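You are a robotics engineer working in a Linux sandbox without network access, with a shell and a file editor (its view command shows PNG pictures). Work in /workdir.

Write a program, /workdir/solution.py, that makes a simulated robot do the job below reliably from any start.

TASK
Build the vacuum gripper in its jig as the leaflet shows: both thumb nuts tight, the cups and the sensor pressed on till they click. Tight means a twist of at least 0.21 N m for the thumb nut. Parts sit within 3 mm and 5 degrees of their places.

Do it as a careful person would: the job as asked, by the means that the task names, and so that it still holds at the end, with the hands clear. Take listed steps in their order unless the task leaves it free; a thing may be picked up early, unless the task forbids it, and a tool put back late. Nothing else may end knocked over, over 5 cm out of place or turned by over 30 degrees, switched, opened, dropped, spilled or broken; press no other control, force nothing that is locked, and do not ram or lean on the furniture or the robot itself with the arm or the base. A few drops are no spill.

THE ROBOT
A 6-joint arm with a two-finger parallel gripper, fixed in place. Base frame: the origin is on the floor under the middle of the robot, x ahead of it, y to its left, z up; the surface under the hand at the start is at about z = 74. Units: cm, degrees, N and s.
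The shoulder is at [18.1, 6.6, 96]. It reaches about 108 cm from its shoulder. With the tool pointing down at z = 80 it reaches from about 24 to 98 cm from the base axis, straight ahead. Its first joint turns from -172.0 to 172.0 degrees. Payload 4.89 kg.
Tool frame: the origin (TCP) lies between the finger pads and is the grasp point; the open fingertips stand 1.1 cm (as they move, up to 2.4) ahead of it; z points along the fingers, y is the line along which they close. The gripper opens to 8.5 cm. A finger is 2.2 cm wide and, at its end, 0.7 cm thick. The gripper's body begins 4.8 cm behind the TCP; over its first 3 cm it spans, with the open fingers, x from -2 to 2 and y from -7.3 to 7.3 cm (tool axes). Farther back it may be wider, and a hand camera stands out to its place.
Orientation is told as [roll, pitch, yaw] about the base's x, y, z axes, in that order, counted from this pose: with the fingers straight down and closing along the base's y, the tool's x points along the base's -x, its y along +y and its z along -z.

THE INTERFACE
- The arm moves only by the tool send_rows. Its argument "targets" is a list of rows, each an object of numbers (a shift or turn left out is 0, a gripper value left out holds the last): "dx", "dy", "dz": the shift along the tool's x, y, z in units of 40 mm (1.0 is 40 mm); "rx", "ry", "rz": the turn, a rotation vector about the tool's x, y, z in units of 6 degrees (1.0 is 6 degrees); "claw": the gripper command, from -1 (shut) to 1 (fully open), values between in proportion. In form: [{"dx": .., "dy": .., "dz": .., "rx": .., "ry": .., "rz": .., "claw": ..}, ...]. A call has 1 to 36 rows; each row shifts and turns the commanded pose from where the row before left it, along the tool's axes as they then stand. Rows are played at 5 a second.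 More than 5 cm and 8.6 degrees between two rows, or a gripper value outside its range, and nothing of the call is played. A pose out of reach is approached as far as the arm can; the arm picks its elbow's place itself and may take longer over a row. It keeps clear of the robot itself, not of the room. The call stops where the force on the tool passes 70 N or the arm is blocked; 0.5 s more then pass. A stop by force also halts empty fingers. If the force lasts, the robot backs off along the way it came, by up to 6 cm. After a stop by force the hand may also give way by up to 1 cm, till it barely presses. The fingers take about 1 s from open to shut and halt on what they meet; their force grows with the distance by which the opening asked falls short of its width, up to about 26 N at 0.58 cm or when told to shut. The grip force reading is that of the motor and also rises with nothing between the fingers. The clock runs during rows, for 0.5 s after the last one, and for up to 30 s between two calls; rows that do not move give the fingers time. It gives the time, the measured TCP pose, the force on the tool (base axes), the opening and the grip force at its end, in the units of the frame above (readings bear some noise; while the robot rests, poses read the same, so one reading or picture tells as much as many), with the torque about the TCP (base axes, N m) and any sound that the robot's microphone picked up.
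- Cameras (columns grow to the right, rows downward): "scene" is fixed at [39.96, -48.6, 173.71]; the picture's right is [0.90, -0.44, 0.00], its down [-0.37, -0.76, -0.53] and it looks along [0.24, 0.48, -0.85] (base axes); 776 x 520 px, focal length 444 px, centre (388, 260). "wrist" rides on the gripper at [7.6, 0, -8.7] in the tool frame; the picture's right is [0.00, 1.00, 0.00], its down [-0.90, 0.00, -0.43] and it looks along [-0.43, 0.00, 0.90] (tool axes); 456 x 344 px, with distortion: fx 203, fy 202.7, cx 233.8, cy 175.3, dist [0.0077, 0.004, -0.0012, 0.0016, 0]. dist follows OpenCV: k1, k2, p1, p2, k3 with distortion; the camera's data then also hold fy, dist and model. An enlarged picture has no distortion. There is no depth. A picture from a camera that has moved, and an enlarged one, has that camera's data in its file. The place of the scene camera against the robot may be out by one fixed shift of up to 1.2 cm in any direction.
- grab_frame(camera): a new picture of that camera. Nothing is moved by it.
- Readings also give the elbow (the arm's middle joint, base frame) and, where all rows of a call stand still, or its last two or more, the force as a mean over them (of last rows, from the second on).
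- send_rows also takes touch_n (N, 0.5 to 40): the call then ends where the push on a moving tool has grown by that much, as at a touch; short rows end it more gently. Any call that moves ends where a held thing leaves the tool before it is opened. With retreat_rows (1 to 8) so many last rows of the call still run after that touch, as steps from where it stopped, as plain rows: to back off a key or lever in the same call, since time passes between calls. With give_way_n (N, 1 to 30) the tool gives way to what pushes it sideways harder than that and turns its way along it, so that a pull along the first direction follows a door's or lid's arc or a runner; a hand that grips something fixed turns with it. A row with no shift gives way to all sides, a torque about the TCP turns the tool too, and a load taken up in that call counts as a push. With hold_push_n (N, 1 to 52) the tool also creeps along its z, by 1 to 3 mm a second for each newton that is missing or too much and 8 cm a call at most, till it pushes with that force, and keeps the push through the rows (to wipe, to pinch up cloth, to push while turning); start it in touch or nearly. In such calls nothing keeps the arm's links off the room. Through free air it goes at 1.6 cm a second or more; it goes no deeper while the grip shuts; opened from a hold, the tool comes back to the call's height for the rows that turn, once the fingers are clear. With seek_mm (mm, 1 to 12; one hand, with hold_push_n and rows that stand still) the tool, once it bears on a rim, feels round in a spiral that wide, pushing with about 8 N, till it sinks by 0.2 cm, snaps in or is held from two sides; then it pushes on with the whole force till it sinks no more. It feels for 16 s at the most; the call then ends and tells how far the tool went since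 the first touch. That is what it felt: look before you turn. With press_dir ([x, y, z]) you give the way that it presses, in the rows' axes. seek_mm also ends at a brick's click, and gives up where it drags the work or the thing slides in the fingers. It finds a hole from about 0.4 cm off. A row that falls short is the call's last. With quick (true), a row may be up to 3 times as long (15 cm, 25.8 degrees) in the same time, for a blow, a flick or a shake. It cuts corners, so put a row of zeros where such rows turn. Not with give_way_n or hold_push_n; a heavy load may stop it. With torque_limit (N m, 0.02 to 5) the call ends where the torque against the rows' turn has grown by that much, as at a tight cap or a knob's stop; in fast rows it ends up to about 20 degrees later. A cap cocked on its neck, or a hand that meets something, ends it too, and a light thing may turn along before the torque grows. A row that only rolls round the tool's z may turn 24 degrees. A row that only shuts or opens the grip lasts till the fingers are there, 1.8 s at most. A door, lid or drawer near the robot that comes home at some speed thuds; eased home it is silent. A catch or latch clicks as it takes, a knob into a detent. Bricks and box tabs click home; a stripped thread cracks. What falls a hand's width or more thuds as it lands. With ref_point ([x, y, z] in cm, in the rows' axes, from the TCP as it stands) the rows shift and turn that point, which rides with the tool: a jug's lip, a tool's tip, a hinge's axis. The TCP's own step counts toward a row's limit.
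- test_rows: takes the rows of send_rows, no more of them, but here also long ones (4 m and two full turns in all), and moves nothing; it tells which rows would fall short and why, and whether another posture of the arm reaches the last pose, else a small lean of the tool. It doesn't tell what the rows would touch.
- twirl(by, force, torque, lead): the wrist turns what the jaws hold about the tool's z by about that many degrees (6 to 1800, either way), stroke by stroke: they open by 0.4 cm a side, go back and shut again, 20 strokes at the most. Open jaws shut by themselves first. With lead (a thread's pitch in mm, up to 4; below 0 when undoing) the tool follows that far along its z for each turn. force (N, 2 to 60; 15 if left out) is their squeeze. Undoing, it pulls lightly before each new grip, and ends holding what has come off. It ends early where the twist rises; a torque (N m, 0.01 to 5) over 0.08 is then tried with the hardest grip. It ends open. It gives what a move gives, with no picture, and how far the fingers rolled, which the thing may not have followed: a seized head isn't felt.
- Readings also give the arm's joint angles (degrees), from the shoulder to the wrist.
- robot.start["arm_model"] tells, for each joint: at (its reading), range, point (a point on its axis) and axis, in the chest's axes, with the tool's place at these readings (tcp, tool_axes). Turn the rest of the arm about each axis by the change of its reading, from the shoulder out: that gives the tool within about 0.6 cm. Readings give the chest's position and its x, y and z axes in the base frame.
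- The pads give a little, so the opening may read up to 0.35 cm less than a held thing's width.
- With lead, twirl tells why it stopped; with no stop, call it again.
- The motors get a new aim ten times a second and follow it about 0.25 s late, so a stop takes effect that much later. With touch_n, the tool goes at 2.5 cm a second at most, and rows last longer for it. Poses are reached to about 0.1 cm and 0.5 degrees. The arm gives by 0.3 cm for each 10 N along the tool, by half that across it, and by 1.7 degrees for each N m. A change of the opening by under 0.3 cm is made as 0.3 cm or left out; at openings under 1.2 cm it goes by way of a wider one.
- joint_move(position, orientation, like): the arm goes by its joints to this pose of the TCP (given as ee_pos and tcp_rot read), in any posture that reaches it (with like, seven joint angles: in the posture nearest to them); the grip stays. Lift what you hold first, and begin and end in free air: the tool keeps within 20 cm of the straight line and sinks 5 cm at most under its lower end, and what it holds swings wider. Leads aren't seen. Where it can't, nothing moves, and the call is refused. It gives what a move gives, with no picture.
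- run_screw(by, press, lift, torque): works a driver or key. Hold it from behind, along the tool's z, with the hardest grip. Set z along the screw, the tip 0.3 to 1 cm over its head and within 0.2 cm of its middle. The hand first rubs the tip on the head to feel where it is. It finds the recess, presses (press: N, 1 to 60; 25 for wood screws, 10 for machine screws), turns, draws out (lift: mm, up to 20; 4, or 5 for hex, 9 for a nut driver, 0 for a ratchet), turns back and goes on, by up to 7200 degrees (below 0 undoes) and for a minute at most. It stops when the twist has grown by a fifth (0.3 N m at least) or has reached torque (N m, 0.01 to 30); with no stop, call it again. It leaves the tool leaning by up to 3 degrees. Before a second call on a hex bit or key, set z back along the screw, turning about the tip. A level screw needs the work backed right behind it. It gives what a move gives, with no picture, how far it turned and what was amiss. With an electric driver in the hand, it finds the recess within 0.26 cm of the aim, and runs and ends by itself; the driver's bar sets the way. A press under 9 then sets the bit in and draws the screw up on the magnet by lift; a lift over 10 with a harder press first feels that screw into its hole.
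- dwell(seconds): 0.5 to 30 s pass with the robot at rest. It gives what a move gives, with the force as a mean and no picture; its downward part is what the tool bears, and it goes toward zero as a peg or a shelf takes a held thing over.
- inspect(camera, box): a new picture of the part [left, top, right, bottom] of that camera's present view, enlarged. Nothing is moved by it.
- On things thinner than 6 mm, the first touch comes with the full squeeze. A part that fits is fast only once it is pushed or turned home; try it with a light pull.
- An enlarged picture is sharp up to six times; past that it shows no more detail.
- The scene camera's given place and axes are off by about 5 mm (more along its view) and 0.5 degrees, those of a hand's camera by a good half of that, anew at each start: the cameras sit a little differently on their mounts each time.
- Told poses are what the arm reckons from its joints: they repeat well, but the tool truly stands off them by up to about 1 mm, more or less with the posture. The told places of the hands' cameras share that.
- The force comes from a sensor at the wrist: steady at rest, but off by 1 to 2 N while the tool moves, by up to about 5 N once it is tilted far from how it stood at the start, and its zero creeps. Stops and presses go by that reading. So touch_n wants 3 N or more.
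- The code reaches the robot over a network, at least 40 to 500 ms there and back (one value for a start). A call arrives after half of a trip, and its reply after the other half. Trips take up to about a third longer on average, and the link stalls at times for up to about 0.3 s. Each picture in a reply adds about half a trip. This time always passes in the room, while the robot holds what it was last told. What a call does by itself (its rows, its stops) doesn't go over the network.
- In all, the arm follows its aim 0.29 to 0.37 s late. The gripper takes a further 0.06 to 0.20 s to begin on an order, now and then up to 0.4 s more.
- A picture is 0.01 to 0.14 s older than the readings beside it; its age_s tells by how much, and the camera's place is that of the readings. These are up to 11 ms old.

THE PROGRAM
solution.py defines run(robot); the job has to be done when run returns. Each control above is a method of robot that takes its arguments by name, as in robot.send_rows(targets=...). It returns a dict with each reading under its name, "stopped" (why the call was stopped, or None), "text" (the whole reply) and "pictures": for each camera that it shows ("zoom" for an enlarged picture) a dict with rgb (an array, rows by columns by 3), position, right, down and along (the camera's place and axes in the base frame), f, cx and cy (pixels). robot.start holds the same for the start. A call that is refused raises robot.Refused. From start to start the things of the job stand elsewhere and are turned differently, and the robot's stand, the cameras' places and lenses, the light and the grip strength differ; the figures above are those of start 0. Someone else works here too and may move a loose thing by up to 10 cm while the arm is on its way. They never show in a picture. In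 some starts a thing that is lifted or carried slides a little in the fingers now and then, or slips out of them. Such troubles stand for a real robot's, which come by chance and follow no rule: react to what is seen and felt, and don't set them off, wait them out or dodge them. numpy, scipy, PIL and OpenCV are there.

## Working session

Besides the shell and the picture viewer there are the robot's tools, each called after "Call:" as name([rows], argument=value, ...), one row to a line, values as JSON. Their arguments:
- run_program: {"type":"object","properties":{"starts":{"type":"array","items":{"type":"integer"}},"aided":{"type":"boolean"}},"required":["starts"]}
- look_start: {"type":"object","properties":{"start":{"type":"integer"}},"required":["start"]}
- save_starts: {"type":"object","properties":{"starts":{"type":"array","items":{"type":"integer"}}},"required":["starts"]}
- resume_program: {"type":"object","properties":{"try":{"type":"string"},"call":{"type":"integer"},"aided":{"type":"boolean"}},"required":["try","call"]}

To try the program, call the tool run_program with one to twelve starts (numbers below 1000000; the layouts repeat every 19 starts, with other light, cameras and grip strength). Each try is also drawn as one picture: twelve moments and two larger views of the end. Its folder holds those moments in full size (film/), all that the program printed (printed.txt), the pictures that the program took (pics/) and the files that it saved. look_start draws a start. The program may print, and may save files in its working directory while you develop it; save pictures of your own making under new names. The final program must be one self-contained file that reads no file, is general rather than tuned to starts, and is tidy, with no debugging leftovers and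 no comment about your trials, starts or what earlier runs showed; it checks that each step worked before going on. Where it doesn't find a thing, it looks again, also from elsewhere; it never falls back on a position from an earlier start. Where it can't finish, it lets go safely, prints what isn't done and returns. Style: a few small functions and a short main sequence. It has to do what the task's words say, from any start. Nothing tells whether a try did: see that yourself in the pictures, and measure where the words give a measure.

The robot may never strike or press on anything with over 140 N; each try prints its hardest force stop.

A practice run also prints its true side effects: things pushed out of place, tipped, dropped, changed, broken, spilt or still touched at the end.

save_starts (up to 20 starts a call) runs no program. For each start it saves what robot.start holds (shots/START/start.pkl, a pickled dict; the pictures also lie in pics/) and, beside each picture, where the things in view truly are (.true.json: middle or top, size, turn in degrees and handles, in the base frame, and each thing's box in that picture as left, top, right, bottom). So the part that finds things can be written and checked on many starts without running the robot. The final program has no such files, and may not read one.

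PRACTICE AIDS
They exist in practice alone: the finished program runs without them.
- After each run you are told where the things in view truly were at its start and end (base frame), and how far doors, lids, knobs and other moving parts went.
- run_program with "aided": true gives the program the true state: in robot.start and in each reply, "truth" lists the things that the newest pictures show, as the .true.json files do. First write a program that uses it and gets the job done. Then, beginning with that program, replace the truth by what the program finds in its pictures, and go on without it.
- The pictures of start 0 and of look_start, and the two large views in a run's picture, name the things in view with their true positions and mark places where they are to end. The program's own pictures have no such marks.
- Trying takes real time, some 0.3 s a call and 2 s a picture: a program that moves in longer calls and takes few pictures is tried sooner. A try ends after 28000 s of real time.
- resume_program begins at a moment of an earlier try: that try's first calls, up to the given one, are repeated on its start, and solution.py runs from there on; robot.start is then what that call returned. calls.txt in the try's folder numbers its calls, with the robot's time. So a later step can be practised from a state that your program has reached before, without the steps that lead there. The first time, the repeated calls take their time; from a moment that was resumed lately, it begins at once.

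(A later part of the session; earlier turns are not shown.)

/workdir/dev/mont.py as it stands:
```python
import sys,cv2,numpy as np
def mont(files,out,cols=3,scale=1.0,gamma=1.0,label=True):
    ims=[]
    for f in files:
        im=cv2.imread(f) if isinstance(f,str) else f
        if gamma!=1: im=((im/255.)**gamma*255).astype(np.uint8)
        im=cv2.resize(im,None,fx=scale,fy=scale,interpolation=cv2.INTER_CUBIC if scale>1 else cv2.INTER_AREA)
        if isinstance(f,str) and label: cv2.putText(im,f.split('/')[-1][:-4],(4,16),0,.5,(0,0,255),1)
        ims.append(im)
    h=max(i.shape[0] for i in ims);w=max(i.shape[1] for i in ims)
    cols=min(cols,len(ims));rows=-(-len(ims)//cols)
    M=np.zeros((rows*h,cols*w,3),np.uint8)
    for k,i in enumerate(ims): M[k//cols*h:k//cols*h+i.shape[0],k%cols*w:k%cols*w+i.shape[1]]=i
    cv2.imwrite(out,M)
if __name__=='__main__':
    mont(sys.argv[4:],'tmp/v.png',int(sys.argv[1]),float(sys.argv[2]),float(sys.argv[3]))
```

```bash
cd /workdir; d=$(ls -d runs/* | tail -1); cut -c1-330 $d/log.txt; tail -5 $d/printed.txt
```

```text
0.8204754590988159 (71.83 2.13 73.99|0.0 -0.0 90.1)
cal (-0.23 -0.04 -0.09|-0.3 0.1 0.0) (71.98 1.95 73.98|0.0 -0.0 90.1) [0.93, 0.93, 0.93, 0.95, 0.96, 0.95]
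seen flange (49.29 -2.00 74.01|-0.0 0.0 131.3) 0.93
 down (49.35 -2.00 77.41|-0.1 0.2 -48.8) F[-0.1  0.   0.5] w6.04 g0 t28 []
 shut (49.33 -1.99 77.41|0.2 0.1 -48.8) F[0.1 0.  0.5] w4.80 g42 t30 []
 held (-0.04 -0.04 -3.36|0.2 0.4 -179.9) 0.90
 lift (49.32 -1.98 79.36|0.3 0.1 -48.8) F[-0.2  0.  -2.9] w4.80 g42 t31 []
 hover (-0.04 -0.04 -3.34|-0.3 -0.6 0.1) 0.82 (71.95 2.02 80.66|0.2 0.7 89.8) F[ 0.1  0.  -2.4] w4.80 g43 t37 []
  settle 4 [ 0.03  0.04 -0.09] [-0.04 -0.09 -0.2 ]
 insert [-0.    0.    0.09] (71.95 2.00 78.41|0.3 0.3 90.0) F[ 0.2  0.6 -2. ] w4.80 g42 t44 ["stopped in row 6: the force on the tool changed by as much as was asked; the commanded pose now lies on the row's line, as far along as the tool got"]
 open (71.95 1.99 78.42|0.3 0.4 90.0) F[0.  0.2 0.3] w5.83 g0 t45 []
 check (-0.06 0.03 0.12|0.0 -0.0 0.0) 0.86
seen gasket (67.85 37.88 74.98|0.0 -0.0 -88.9) 0.89
 down (67.84 37.87 76.91|0.0 -0.1 91.0) F[ 0.1  0.  -0.1] w6.04 g0 t59 []
 shut (67.84 37.87 76.92|0.0 -0.1 91.1) F[-0.1  0.1  0.2] w4.80 g42 t61 []
 held (0.01 -0.03 -1.91|0.2 -0.4 -180.0) 0.87
 lift (67.83 37.87 78.88|0.0 -0.1 91.1) F[-0.2  0.  -0.8] w4.80 g43 t62 []
 hover (0.04 -0.04 -1.97|-0.2 -0.1 0.1) 0.88 (71.99 1.82 87.03|0.4 -0.2 90.1) F[0.  0.5 0.2] w4.80 g42 t66 []
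  settle 4 [-0.03  0.01 -0.07] [-0.03 -0.07  0.01]
 insert [ 0.02 -0.01  0.28] (71.92 1.87 79.54|0.1 0.1 90.1) F[-0.2  0.1  0.1] w4.80 g42 t75 []
 open (71.92 1.87 79.51|0.1 0.1 90.1) F[-0.1 -0.1  0.3] w5.77 g0 t76 []
 check (-0.03 0.01 0.03|-0.0 -0.0 0.0) 0.95
 flange 0.9198921322822571 (-0.04 -0.02 -0.00|0.0 0.0 -0.0)
seen manifold (64.31 24.09 73.99|0.0 -0.0 -3.3) 0.83
 down (64.36 24.21 77.02|0.1 -0.1 176.9) F[ 0.6 -0.2  0.5] w6.04 g0 t90 []
 shut (64.34 24.17 77.02|0.1 0.0 176.8) F[ 0.3 -0.1 -0.1] w4.80 g42 t92 []
 held (-0.01 -0.04 -3.03|0.1 -0.3 -179.9) 0.81
 lift (64.35 24.19 78.96|0.1 -0.1 176.8) F[ 0.1  0.  -3.4] w4.80 g42 t94 []
 hover (0.07 -0.03 -3.10|-0.1 -0.1 0.1) 0.97 (71.88 1.80 88.05|0.0 -0.4 90.1) F[-0.1  0.2 -2.4] w4.80 g43 t98 []
  settle 4 [-0.02  0.06  0.01] [-0.31 -0.21  0.02]
 insert [0.05 0.02 0.04] (71.92 1.83 80.72|0.1 -0.0 90.1) F[-0.6  0.3  0.6] w4.80 g43 t108 []
 open (71.93 1.84 80.60|0.1 -0.0 90.1) F[0.3 0.2 0.1] w5.77 g0 t109 []
 check (0.05 0.08 -0.01|-0.0 -0.0 -0.1) 0.97
 flange 0.8614298105239868 (0.02 0.01 -0.00|0.0 0.0 -0.0)
seen ejector (41.64 -10.15 74.00|0.0 0.0 -5.0) 0.92
 down (41.72 -10.12 78.56|-0.2 -0.2 90.0) F[ 0.5 -0.1 -0.2] w2.39 g0 t124 []
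 shut (41.72 -10.11 78.56|-0.2 -0.2 90.0) F[ 0.6  0.  -0.1] w1.21 g43 t125 []
 held (-0.05 0.00 -4.53|-0.1 0.3 -95.0) 0.64
 lift (41.73 -10.10 80.57|-0.2 -0.2 90.0) F[ 0.6  0.6 -0.3] w1.21 g43 t126 []
 hover (-0.12 -0.01 -4.51|0.4 1.0 0.0) 0.76 (71.80 0.23 85.88|-0.1 -0.1 90.0) F[0.4 0.  0.2] w1.21 g43 t130 []
  settle 1 [ 0.01 -0.01  0.01] [-0.01 -0.2   0.22]
 insert [-0.03 -0.01  0.16] (71.84 0.23 82.85|-0.6 -0.8 90.3) F[-1.1 -3.2  5.1] w1.21 g43 t134 []
 open (71.84 0.23 82.86|-0.6 -0.8 90.3) F[ 0.  -0.2  0.3] w2.23 g0 t135 []
 check (-0.01 0.04 0.12|-0.0 -0.0 0.0) 0.89
seen filter (78.41 -17.16 74.00|-0.0 -0.0 96.0) 0.91
 down (78.39 -17.14 78.56|-0.1 -0.2 0.3) F[ 0.2 -0.1  0.1] w2.36 g0 t149 []
 shut (78.39 -17.14 78.56|-0.1 -0.2 -0.2) F[ 0.  -0.2 -0.1] w1.21 g43 t151 []
 held (-0.02 -0.02 -4.53|0.1 -0.3 96.2) 0.95
 lift (78.37 -17.14 80.55|-0.1 -0.2 -0.2) F[ 0.4 -0.2  0. ] w1.21 g43 t152 []
 hover (-0.01 -0.01 -4.54|0.5 -0.2 0.0) 0.89 (71.82 1.88 85.90|-0.2 0.1 89.9) F[ 0.1 -0.1 -0.4] w1.21 g42 t156 []
  settle 4 [ 0.04 -0.05 -0.01] [-0.24 -0.12  0.34]
 insert [0.02 0.   0.15] (71.85 1.93 82.87|-0.3 0.0 89.9) F[0.6 0.1 0.7] w1.21 g43 t164 ["stopped in row 9: the force on the tool changed by as much as was asked; the commanded pose now lies on the row's line, as far along as the tool got"]
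 open (71.85 1.93 82.87|-0.3 0.0 89.9) F[0.3 0.2 0.2] w2.23 g0 t165 []
 check (-0.01 0.04 0.12|0.0 -0.0 0.0) 0.91
seen ejector (68.22 -27.57 74.30|-0.0 -0.0 -40.0) 0.80
 down (68.26 -27.54 78.82|0.0 0.0 0.2) F[ 0.5 -0.1 -0.1] w2.45 g0 t180 []
 shut (68.26 -27.54 78.82|0.0 0.0 0.2) F[ 0.4 -0.2 -0.1] w1.21 g43 t182 []
 held (-0.04 -0.06 -4.50|-0.0 -0.1 -40.2) 0.65
 lift (68.25 -27.56 80.85|0.0 0.0 0.2) F[ 0.4  0.1 -0.2] w1.21 g42 t183 []
 hover (-0.03 -0.03 -4.48|0.1 -0.1 0.0) 0.84 (71.82 3.62 85.91|0.2 -0.3 89.7) F[ 0.2 -0.1 -0.3] w1.21 g42 t187 []
  settle 2 [-0.01 -0.03  0.01] [ 0.03 -0.02  0.13]
 insert [-0.03 -0.06  0.14] (71.91 3.61 82.81|-0.1 0.1 90.2) F[-0.9  0.2  5.8] w1.21 g43 t192 []
 open (71.91 3.61 82.81|-0.1 0.1 90.2) F[0.3 0.3 0.7] w2.23 g0 t193 []
 check (-0.02 0.02 0.09|0.0 -0.0 0.0) 0.91
seen beam (82.16 21.25 74.01|-0.0 0.0 -92.7) 1.00
 down (82.24 21.30 76.62|-0.2 -0.1 87.3) F[0.4 0.1 0.2] w4.84 g0 t206 []
 shut (82.21 21.31 76.62|-0.2 -0.1 87.3) F[1.  0.1 0.1] w3.60 g43 t208 []
 held (-0.06 -0.03 -2.59|-0.1 -0.1 180.0) 0.99
 lift (82.18 21.30 78.57|-0.2 -0.1 87.3) F[ 0.2  0.2 -3. ] w3.60 g43 t209 []
 hover (-0.02 -0.03 -2.63|0.1 0.1 -0.0) 0.92 (71.87 1.91 87.69|0.2 0.0 90.2) F[ 0.3 -0.5 -2.1] w3.60 g42 t212 []
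  settle 2 [0.03 0.   0.02] [ 0.22 -0.17  0.05]
 insert [ 0.   -0.04  1.67] (71.95 1.88 84.48|-0.3 -0.3 90.2) F[ 0.6 -0.1 -2. ] w3.60 g43 t217 ["stopped in row 10: the force on the tool changed by as much as was asked; the commanded pose now lies on the row's line, as far along as the tool got"]
 seek [0.12 0.01 0.12] (71.91 2.00 82.93|-0.1 -0.2 90.1) F[ 0.2 -0.2 -1.6] w3.60 g43 t222 ['the tool went since the first touch: [-0.02, 0.14, -1.55]', 'stopped in row 4: it sank and bears again, or is held from two sides; the commanded pose is now the measured one']
 open (71.91 2.00 82.93|-0.1 -0.2 90.1) F[0.1 0.1 0. ] w4.56 g0 t223 []
 check (0.11 0.05 0.11|0.0 -0.0 0.1) 0.91
 flange 0.776489794254303 (0.01 0.01 -0.00|-0.0 0.0 0.1)
seen stem (54.01 -12.59 74.00|-0.0 -0.0 124.0) 0.94
 down (54.03 -12.54 77.86|0.0 0.2 90.1) F[0.6 0.  0.2] w2.45 g0 t236 []
 shut (54.03 -12.54 77.86|0.0 0.2 90.1) F[0.5 0.1 0.1] w1.15 g42 t237 []
 held (-0.04 -0.04 -3.83|-0.3 -0.6 33.9) 0.89
 lift (54.00 -12.52 79.88|0.0 0.2 90.1) F[ 0.   0.1 -0.7] w1.15 g43 t239 []
 hover (-0.00 -0.03 -3.85|0.1 -1.0 -0.0) 0.91 (71.86 -10.13 86.43|-0.0 0.3 90.1) F[ 0.6 -0.1 -0.1] w1.15 g43 t242 []
  settle 4 [ 0.01  0.   -0.  ] [ 0.27 -0.15 -0.09]
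 insert [ 0.03 -0.01  0.08] (71.89 -9.94 84.46|-0.4 0.7 90.1) F[-0.5  0.1  4.4] w1.15 g43 t248 []
 open (71.89 -9.94 84.46|-0.3 0.7 90.1) F[ 0.4 -0.4  0.2] w2.23 g0 t249 []
 check (-0.02 0.06 0.06|0.0 -0.0 -0.0) 0.85
seen stem (75.91 -46.31 74.00|0.0 0.0 -77.0) 0.94
 down (75.90 -46.23 77.92|0.1 -0.1 90.1) F[ 0.3 -0.7 -0.3] w2.39 g0 t263 []
 shut (75.91 -46.23 77.92|0.1 -0.1 90.1) F[ 0.4 -0.6 -0.1] w1.15 g43 t264 []
 held (-0.10 -0.05 -3.87|0.1 0.3 -167.1) 0.78
 lift (75.90 -46.21 79.94|0.1 -0.1 90.1) F[ 0.4 -0.2 -0.6] w1.15 g43 t266 []
 hover (-0.05 -0.04 -3.89|-0.0 -0.7 -0.0) 0.91 (71.92 -6.22 86.44|0.1 0.1 90.1) F[0.4 0.1 0. ] w1.15 g42 t270 []
  settle 1 [ 0. -0. -0.] [ 0.04 -0.3  -0.08]
 insert [ 0.04 -0.06  0.11] (71.93 -6.08 84.53|-0.3 0.7 90.1) F[0.5 0.3 0.7] w1.15 g43 t273 ["stopped in row 5: the force on the tool changed by as much as was asked; the commanded pose now lies on the row's line, as far along as the tool got"]
 open (71.93 -6.08 84.53|-0.3 0.7 90.1) F[ 0.4 -0.2  0.1] w2.23 g0 t274 []
 check (-0.01 -0.02 -0.01|0.0 0.0 0.0) 0.95
seen stem (60.71 9.83 74.00|-0.0 0.0 -168.0) 0.95
 down (60.79 9.89 77.93|0.0 -0.0 90.1) F[ 0.7 -0.1  0.1] w2.39 g0 t287 []
 shut (60.79 9.89 77.91|0.0 -0.0 90.1) F[ 0.8 -0.3  0.1] w1.15 g43 t289 []
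 held (-0.06 -0.04 -3.90|-0.5 0.1 101.9) 0.85
 lift (60.74 9.89 79.94|-0.1 -0.0 90.1) F[ 0.2 -0.3 -0.2] w1.15 g43 t290 []
 hover (-0.03 -0.03 -3.92|0.1 -0.7 0.0) 0.93 (71.75 10.19 86.44|-0.0 0.1 90.1) F[ 0.2 -0.1 -0.2] w1.15 g42 t293 []
  settle 4 [ 0.09  0.03 -0.04] [ 0.02 -0.21 -0.28]
 insert [-0.04  0.02  0.08] (71.81 10.21 84.53|-0.2 0.6 90.2) F[-0.2 -0.2  4.6] w1.15 g43 t300 []
 open (71.81 10.21 84.53|-0.2 0.6 90.2) F[ 0.4 -0.2  0.3] w2.23 g0 t302 []
 check (-0.01 0.05 -0.02|-0.0 -0.0 -0.0) 0.93
seen stem (56.14 -16.69 74.00|-0.0 0.0 -116.0) 0.96
 down (56.14 -16.62 77.95|0.0 -0.0 89.9) F[ 0.3 -0.4  0.3] w2.45 g0 t315 []
 shut (56.14 -16.62 77.94|0.0 -0.0 89.9) F[ 0.3 -0.4  0.3] w1.21 g42 t316 []
 held (-0.07 -0.04 -3.90|-0.2 0.4 154.1) 0.87
 lift (56.13 -16.60 79.94|-0.0 -0.1 89.9) F[ 0.2 -0.2 -0.7] w1.21 g42 t318 []
 hover (-0.03 -0.03 -3.92|0.1 -0.8 0.0) 0.92 (71.75 14.08 86.38|0.1 0.7 90.3) F[ 0.4 -0.3 -0.1] w1.21 g43 t322 []
  settle 4 [-0.02  0.06 -0.03] [-0.11 -0.12 -0.18]
 insert [-0.02 -0.02  0.11] (71.85 14.02 84.56|0.1 0.5 90.5) F[ 0.6 -0.2  0.9] w1.21 g43 t329 ["stopped in row 5: the force on the tool changed by as much as was asked; the commanded pose now lies on the row's line, as far along as the tool got"]
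 open (71.85 14.02 84.55|0.1 0.5 90.5) F[ 0.4 -0.3  0.4] w2.23 g0 t330 []
 check (-0.05 0.02 -0.01|0.0 0.0 0.0) 0.95
seen keeper (82.99 -18.57 74.99|-0.0 -0.0 -89.8) 1.00
 down (82.99 -18.48 77.54|-0.1 0.1 90.0) F[ 0.1 -0.3 -0.2] w4.00 g0 t343 []
 shut (82.99 -18.48 77.53|-0.1 0.1 90.0) F[ 0.4 -0.6  0.1] w2.79 g43 t345 []
 held (-0.06 -0.04 -2.50|-0.1 0.1 -179.8) 1.00
 lift (82.93 -18.51 79.46|-0.1 0.1 90.0) F[ 0.4 -0.1 -1.2] w2.79 g43 t346 []
 hover (-0.06 -0.03 -2.57|0.1 -0.7 0.2) 0.97 (71.81 2.02 88.69|0.0 -0.1 90.0) F[ 0.5 -0.2 -1. ] w2.79 g42 t349 []
  settle 4 [0.   0.05 0.02] [-0.04 -0.04 -0.01]
 insert [-0.04 -0.05  0.07] (71.91 2.01 84.02|-0.2 0.3 90.0) F[1.  0.5 5.1] w2.79 g43 t358 []
 open (71.90 2.01 84.02|-0.2 0.3 90.0) F[-0.1 -0.3  0.1] w3.84 g0 t360 []
 check (-0.07 -0.01 -0.00|-0.0 -0.0 -0.0) 1.00
 flange 0.8444900512695312 (-0.02 -0.01 -0.00|-0.0 -0.0 -0.0)
seen nut (74.28 28.42 74.00|0.0 -0.0 155.0) 0.75
 down (74.33 28.45 76.83|-0.2 -0.0 90.2) F[ 0.2 -0.4  0.3] w4.03 g0 t373 []
 shut (74.33 28.45 76.82|-0.2 -0.0 89.7) F[ 0.  -0.5  0.5] w2.60 g43 t374 []
 held (-0.01 -0.02 -2.78|0.0 -0.2 65.2) 0.69
 lift (74.30 28.44 78.81|-0.2 -0.0 89.7) F[-0.2  0.  -0.6] w2.60 g43 t376 []
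 hover (-0.02 -0.02 -2.79|0.2 0.7 0.0) 0.63 (72.07 -1.57 87.76|-0.2 -0.1 90.3) F[ 0.  -0.1 -0.2] w2.60 g43 t380 []
  settle 4 [-0.01 -0.04  0.03] [-0.06  0.15  0.11]
 insert [ 0.02 -0.04  0.86] (71.96 -1.54 85.63|-0.3 -0.8 89.8) F[0.6 0.1 0.9] w2.60 g43 t386 ["stopped in row 8: the force on the tool changed by as much as was asked; the commanded pose now lies on the row's line, as far along as the tool got"]
 twirl [0.19 0.01 0.55] (71.93 -1.42 85.32|-0.8 0.7 -160.0) F[ 0.5 -0.4  0.1] w3.88 g0 t457 ['fingers rolled: 1150.0', 'strokes: 7']
 twirl [0.2  0.06 0.22] (71.87 -1.40 84.99|-0.4 0.6 -159.7) F[ 0.2 -0.1  0.1] w3.88 g0 t524 ['fingers rolled: 900.0', 'strokes: 6']
 twirl [ 0.19 -0.02  0.25] (72.00 -1.38 85.02|0.3 0.4 -77.4) F[ 0.3  0.  -0.2] w3.88 g0 t551 ['fingers rolled: 139.0', 'strokes: 3', 'stopped: the twist at the wrist rose to the torque asked for']
 open (72.00 -1.38 85.02|0.3 0.4 -77.4) F[0.1 0.2 0. ] w3.88 g0 t552 []
 check (0.13 -0.05 0.01|-0.0 0.0 -0.0) 0.73
seen nut (73.38 47.11 74.00|-0.0 -0.0 -3.0) 0.79
 down (73.37 47.08 76.74|0.1 0.1 89.9) F[0.5 0.2 0.5] w4.00 g0 t570 []
 shut (73.36 47.08 76.73|-0.0 0.1 90.4) F[0.9 0.1 0.3] w2.79 g43 t571 []
 held (0.02 -0.05 -2.71|0.1 -0.1 -93.4) 0.69
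 lift (73.39 47.10 78.74|-0.0 0.1 90.4) F[ 0.8 -0.5 -0.6] w2.79 g43 t572 []
 hover (0.02 -0.04 -2.72|-0.1 0.7 0.0) 0.69 (71.71 5.17 87.63|0.1 -0.0 89.9) F[0.5 0.  0.2] w2.60 g43 t577 []
  settle 4 [ 0.05 -0.04 -0.07] [ 0.38  0.12 -0.29]
 insert [ 0.07 -0.06  0.87] (71.95 5.28 85.57|-0.1 -0.7 90.4) F[1.3 0.3 1.1] w2.60 g43 t584 ["stopped in row 8: the force on the tool changed by as much as was asked; the commanded pose now lies on the row's line, as far along as the tool got"]
 twirl [ 0.23 -0.07  0.57] (72.01 5.46 85.27|0.2 0.5 -159.0) F[ 0.3 -0.1  0. ] w3.88 g0 t653 ['fingers rolled: 1150.0', 'strokes: 7']
 twirl [ 0.16 -0.02  0.23] (71.97 5.42 84.93|0.7 0.1 -158.7) F[ 0.3 -0.2  0.2] w3.88 g0 t718 ['fingers rolled: 900.0', 'strokes: 6']
 twirl [ 0.16 -0.03  0.18] (72.00 5.46 84.88|0.1 -0.5 -86.3) F[ 0.3 -0.6 -0.3] w3.88 g0 t745 ['fingers rolled: 139.0', 'strokes: 3', 'stopped: the twist at the wrist rose to the torque asked for']
 open (72.00 5.46 84.88|0.1 -0.5 -86.3) F[ 0.3 -0.6 -0.3] w3.88 g0 t746 []
 check (0.10 -0.07 0.02|-0.0 0.0 -0.0) 0.74
seen cup (51.06 -25.63 74.00|0.0 0.0 112.0) 0.84
 down (51.10 -25.52 77.36|-0.1 -0.1 90.2) F[ 0.4 -0.2  0. ] w3.91 g0 t764 []
 shut (51.11 -25.52 77.37|-0.1 -0.1 90.2) F[ 0.3 -0.2  0.6] w2.51 g43 t765 []
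 held (-0.09 -0.03 -3.35|0.1 -0.1 21.8) 0.83
 lift (51.10 -25.49 79.34|-0.1 -0.1 90.1) F[ 0.5  0.  -0.3] w2.51 g43 t767 []
 hover (-0.07 -0.03 -3.38|0.2 -0.1 0.0) 0.77 (71.94 -10.05 89.34|-0.1 0.0 90.2) F[ 0.3 -0.1  0.1] w2.60 g43 t770 []
  settle 4 [0.02 0.08 0.02] [0.1  0.08 0.01]
 insert [-0.1  -0.07  0.81] (71.91 -10.04 88.32|-0.1 0.4 90.2) F[0.6 0.  1.4] w2.64 g43 t776 ["stopped in row 4: the force on the tool changed by as much as was asked; the commanded pose now lies on the row's line, as far along as the tool got"]
 seek [-0.02 -0.24  0.77] (72.06 -9.95 88.28|-0.4 0.6 89.1) F[-1.1 -0.9  8.2] w2.64 g43 t794 ['the tool went since the first touch: [0.13, 0.07, 0.0]']
 open (72.05 -9.96 88.29|-0.2 0.5 89.1) F[ 0.2 -0.4 -0.2] w3.69 g0 t795 []
 check (-0.07 0.04 -0.06|-0.0 0.0 -0.0) 0.27
seen cup (63.25 -27.42 74.00|0.0 0.0 -103.0) 0.94
 down (63.37 -27.42 77.34|-0.1 0.2 90.3) F[ 0.5 -0.2  0.1] w3.91 g0 t808 []
 shut (63.33 -27.35 77.35|-0.1 0.2 90.4) F[0.3 0.3 0.9] w2.51 g43 t809 []
 held (-0.03 -0.03 -3.32|-0.2 0.2 166.6) 0.81
 lift (63.32 -27.36 79.34|-0.1 0.2 90.3) F[ 0.3 -0.6 -0.4] w2.51 g43 t810 []
 hover (-0.02 -0.03 -3.33|0.2 -0.4 0.0) 0.78 (71.91 -6.29 89.36|-0.1 0.3 89.9) F[ 0.3 -0.2  0.1] w2.60 g42 t814 []
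  settle 4 [0.05 0.01 0.01] [ 0.18  0.08 -0.39]
 insert [-0.04 -0.1   0.78] (71.99 -6.21 88.25|-0.4 0.7 90.3) F[ 0.5 -0.2  1.3] w2.60 g43 t820 ["stopped in row 4: the force on the tool changed by as much as was asked; the commanded pose now lies on the row's line, as far along as the tool got"]
 seek [-0.05 -0.25  0.03] (72.15 -6.25 87.50|-0.3 0.2 90.3) F[ 0.1 -0.4  1.7] w2.60 g43 t825 ['the tool went since the first touch: [0.19, -0.03, -0.73]', 'heard: snap', 'stopped in row 4: it sank and bears again, or is held from two sides; the commanded pose is now the measured one']
 open (72.20 -6.24 87.44|-0.3 0.2 90.3) F[ 0.3 -0.2 -0.1] w3.75 g0 t827 []
 check (-0.08 -0.18 0.05|0.0 0.0 -0.0) 0.80
seen sensor (64.64 -44.09 74.00|-0.0 -0.0 0.0) 0.78
 down (64.62 -44.05 77.67|-0.1 -0.1 90.0) F[ 0.7 -0.4  0.3] w2.94 g0 t840 []
 shut (64.62 -44.05 77.67|-0.1 -0.1 90.0) F[ 0.8 -0.1  0.3] w1.77 g43 t842 []
 held (-0.04 -0.02 -3.63|0.0 0.0 -90.0) 0.66
 lift (64.61 -44.02 79.58|-0.1 -0.1 90.0) F[ 0.4 -0.4 -0.5] w1.77 g43 t843 []
 hover (-0.13 -0.03 -3.56|-0.0 0.9 0.0) 0.80 (71.84 1.86 86.87|0.2 -0.3 90.0) F[ 0.5 -0.3  0.1] w1.77 g43 t848 []
  settle 4 [0.03 0.08 0.02] [-0.24 -0.31  0.34]
 insert [-0.05 -0.1   0.37] (71.99 1.94 85.36|0.2 -0.8 90.1) F[ 1.3 -0.4  1.2] w1.77 g42 t854 ["stopped in row 4: the force on the tool changed by as much as was asked; the commanded pose now lies on the row's line, as far along as the tool got"]
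 seek [-0.04 -0.1   0.34] (71.98 1.95 85.33|0.1 -0.8 89.4) F[-1.6 -3.1  9. ] w1.77 g44 t872 ['the tool went since the first touch: [0.01, 0.02, -0.01]']
 open (71.98 1.95 85.35|0.1 -0.7 89.4) F[ 0.5  0.  -0.3] w2.85 g0 t873 []
 check (-0.04 -0.06 0.38|0.0 0.0 -0.0) 0.88
```

```bash
cd /workdir
d=runs/008_start1; python3 dev/mont.py 4 .62 1 $d/*flange_hover* $d/*gasket_hover* $d/*manifold_hover* $(ls $d/*ejector_hover*|tail -1) $d/*beam_hover* $(ls $d/*stem_hover*|tail -1) $d/*keeper_hover* $(ls $d/*nut_hover*|tail -1) $(ls $d/*cup_hover*|tail -1) $(ls $d/*cup_check*|head -1) $d/*sensor_hover* $d/*sensor_check*
```

```text
(no output)
```

View /workdir/tmp/v.png

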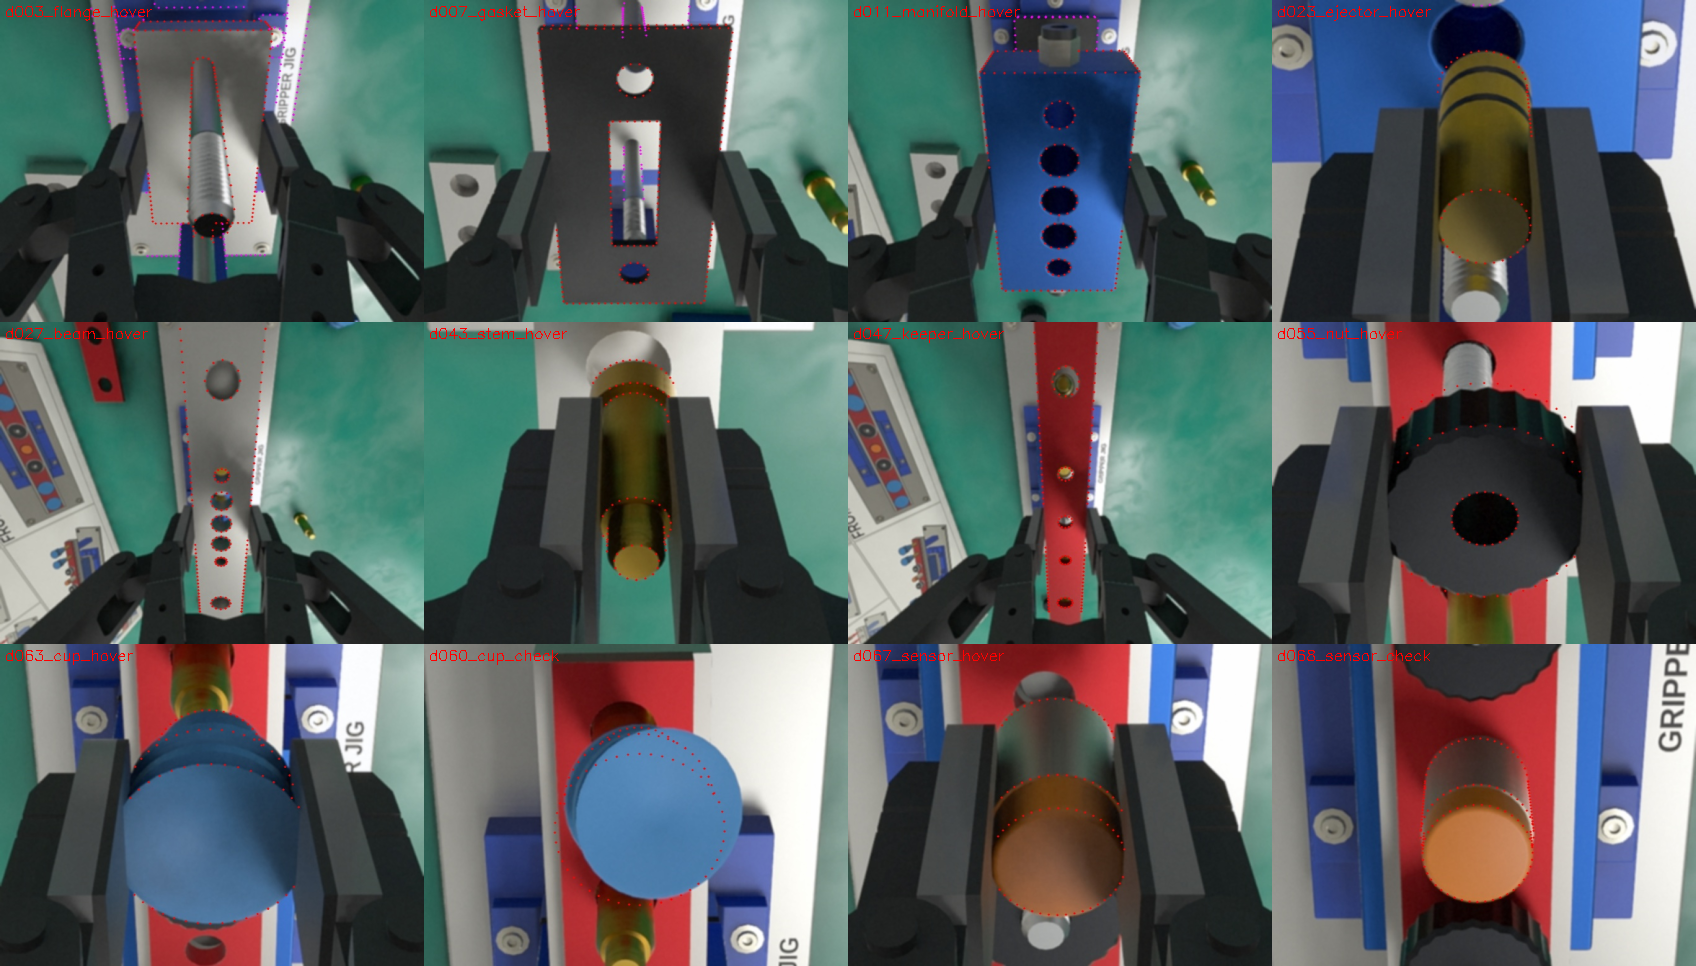

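```bash
cd /workdir && ls -la . dev runs tmp | head -150
```

```text
.:
total 60
drwxr-xr-x  8 agent agent  4096 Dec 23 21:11 .
drwxr-xr-x 22 root  root   4096 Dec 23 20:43 ..
drwxr-xr-x  2 agent agent  4096 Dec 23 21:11 dev
-rw-r--r--  1 agent agent     0 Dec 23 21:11 log.txt
drwxr-xr-x  2 agent agent  4096 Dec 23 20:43 pics
drwxr-xr-x  9 agent agent  4096 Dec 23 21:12 runs
drwxr-xr-x 21 agent agent  4096 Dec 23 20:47 shots
-rw-r--r--  1 agent agent 24475 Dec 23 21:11 solution.py
drwxr-xr-x  3 agent agent  4096 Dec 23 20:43 start0
drwxr-xr-x  2 agent agent  4096 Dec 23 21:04 tmp

dev:
total 56
drwxr-xr-x 2 agent agent 4096 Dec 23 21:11 .
drwxr-xr-x 8 agent agent 4096 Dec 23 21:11 ..
-rw-r--r-- 1 agent agent  722 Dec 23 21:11 dbg.py
-rw-r--r-- 1 agent agent 5001 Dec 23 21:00 geo.py
-rw-r--r-- 1 agent agent  864 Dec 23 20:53 mont.py
-rw-r--r-- 1 agent agent 8004 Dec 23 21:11 p1_shapes.py
-rw-r--r-- 1 agent agent 6784 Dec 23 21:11 p2_vision.py
-rw-r--r-- 1 agent agent 3085 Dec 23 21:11 p4_arm.py
-rw-r--r-- 1 agent agent 5880 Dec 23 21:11 t1.py
-rw-r--r-- 1 agent agent 2001 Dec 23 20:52 x0.py

runs:
total 36
drwxr-xr-x 9 agent agent 4096 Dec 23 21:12 .
drwxr-xr-x 8 agent agent 4096 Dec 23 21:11 ..
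drwxr-xr-x 4 agent agent 4096 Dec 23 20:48 002_start0
drwxr-xr-x 4 agent agent 4096 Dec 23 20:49 003_start0
drwxr-xr-x 4 agent agent 4096 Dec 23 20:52 004_start1
drwxr-xr-x 4 agent agent 4096 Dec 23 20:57 005_start1
drwxr-xr-x 4 agent agent 4096 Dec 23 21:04 006_start10
drwxr-xr-x 4 agent agent 4096 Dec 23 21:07 007_start10
drwxr-xr-x 4 agent agent 4096 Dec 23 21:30 008_start1

tmp:
total 31424
drwxr-xr-x 2 agent agent    4096 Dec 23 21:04 .
drwxr-xr-x 8 agent agent    4096 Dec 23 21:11 ..
-rw-r--r-- 1 agent agent 2775081 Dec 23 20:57 a.png
-rw-r--r-- 1 agent agent 3019809 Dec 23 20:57 b.png
-rw-r--r-- 1 agent agent 2738103 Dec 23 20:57 c.png
-rw-r--r-- 1 agent agent 2080757 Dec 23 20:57 d.png
-rw-r--r-- 1 agent agent    1022 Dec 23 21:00 g1.py
-rw-r--r-- 1 agent agent    3353 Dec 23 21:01 g2.py
-rw-r--r-- 1 agent agent    1682 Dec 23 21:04 h.py
-rw-r--r-- 1 agent agent     930 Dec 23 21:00 jig.pkl
-rw-r--r-- 1 agent agent 2814254 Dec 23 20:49 leaf.png
-rw-r--r-- 1 agent agent     991 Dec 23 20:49 leaf.py
-rw-r--r-- 1 agent agent 5311847 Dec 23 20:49 leaf_full.png
-rw-r--r-- 1 agent agent     625 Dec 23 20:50 m.py
-rw-r--r-- 1 agent agent 2391577 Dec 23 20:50 m0.png
-rw-r--r-- 1 agent agent 2420915 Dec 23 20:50 m1.png
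-rw-r--r-- 1 agent agent 2441840 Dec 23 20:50 m2.png
-rw-r--r-- 1 agent agent 2355349 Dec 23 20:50 m3.png
-rw-r--r-- 1 agent agent 1772968 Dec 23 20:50 m4.png
-rw-r--r-- 1 agent agent    1492 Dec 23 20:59 tri.py
-rw-r--r-- 1 agent agent 1992930 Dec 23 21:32 v.png
```

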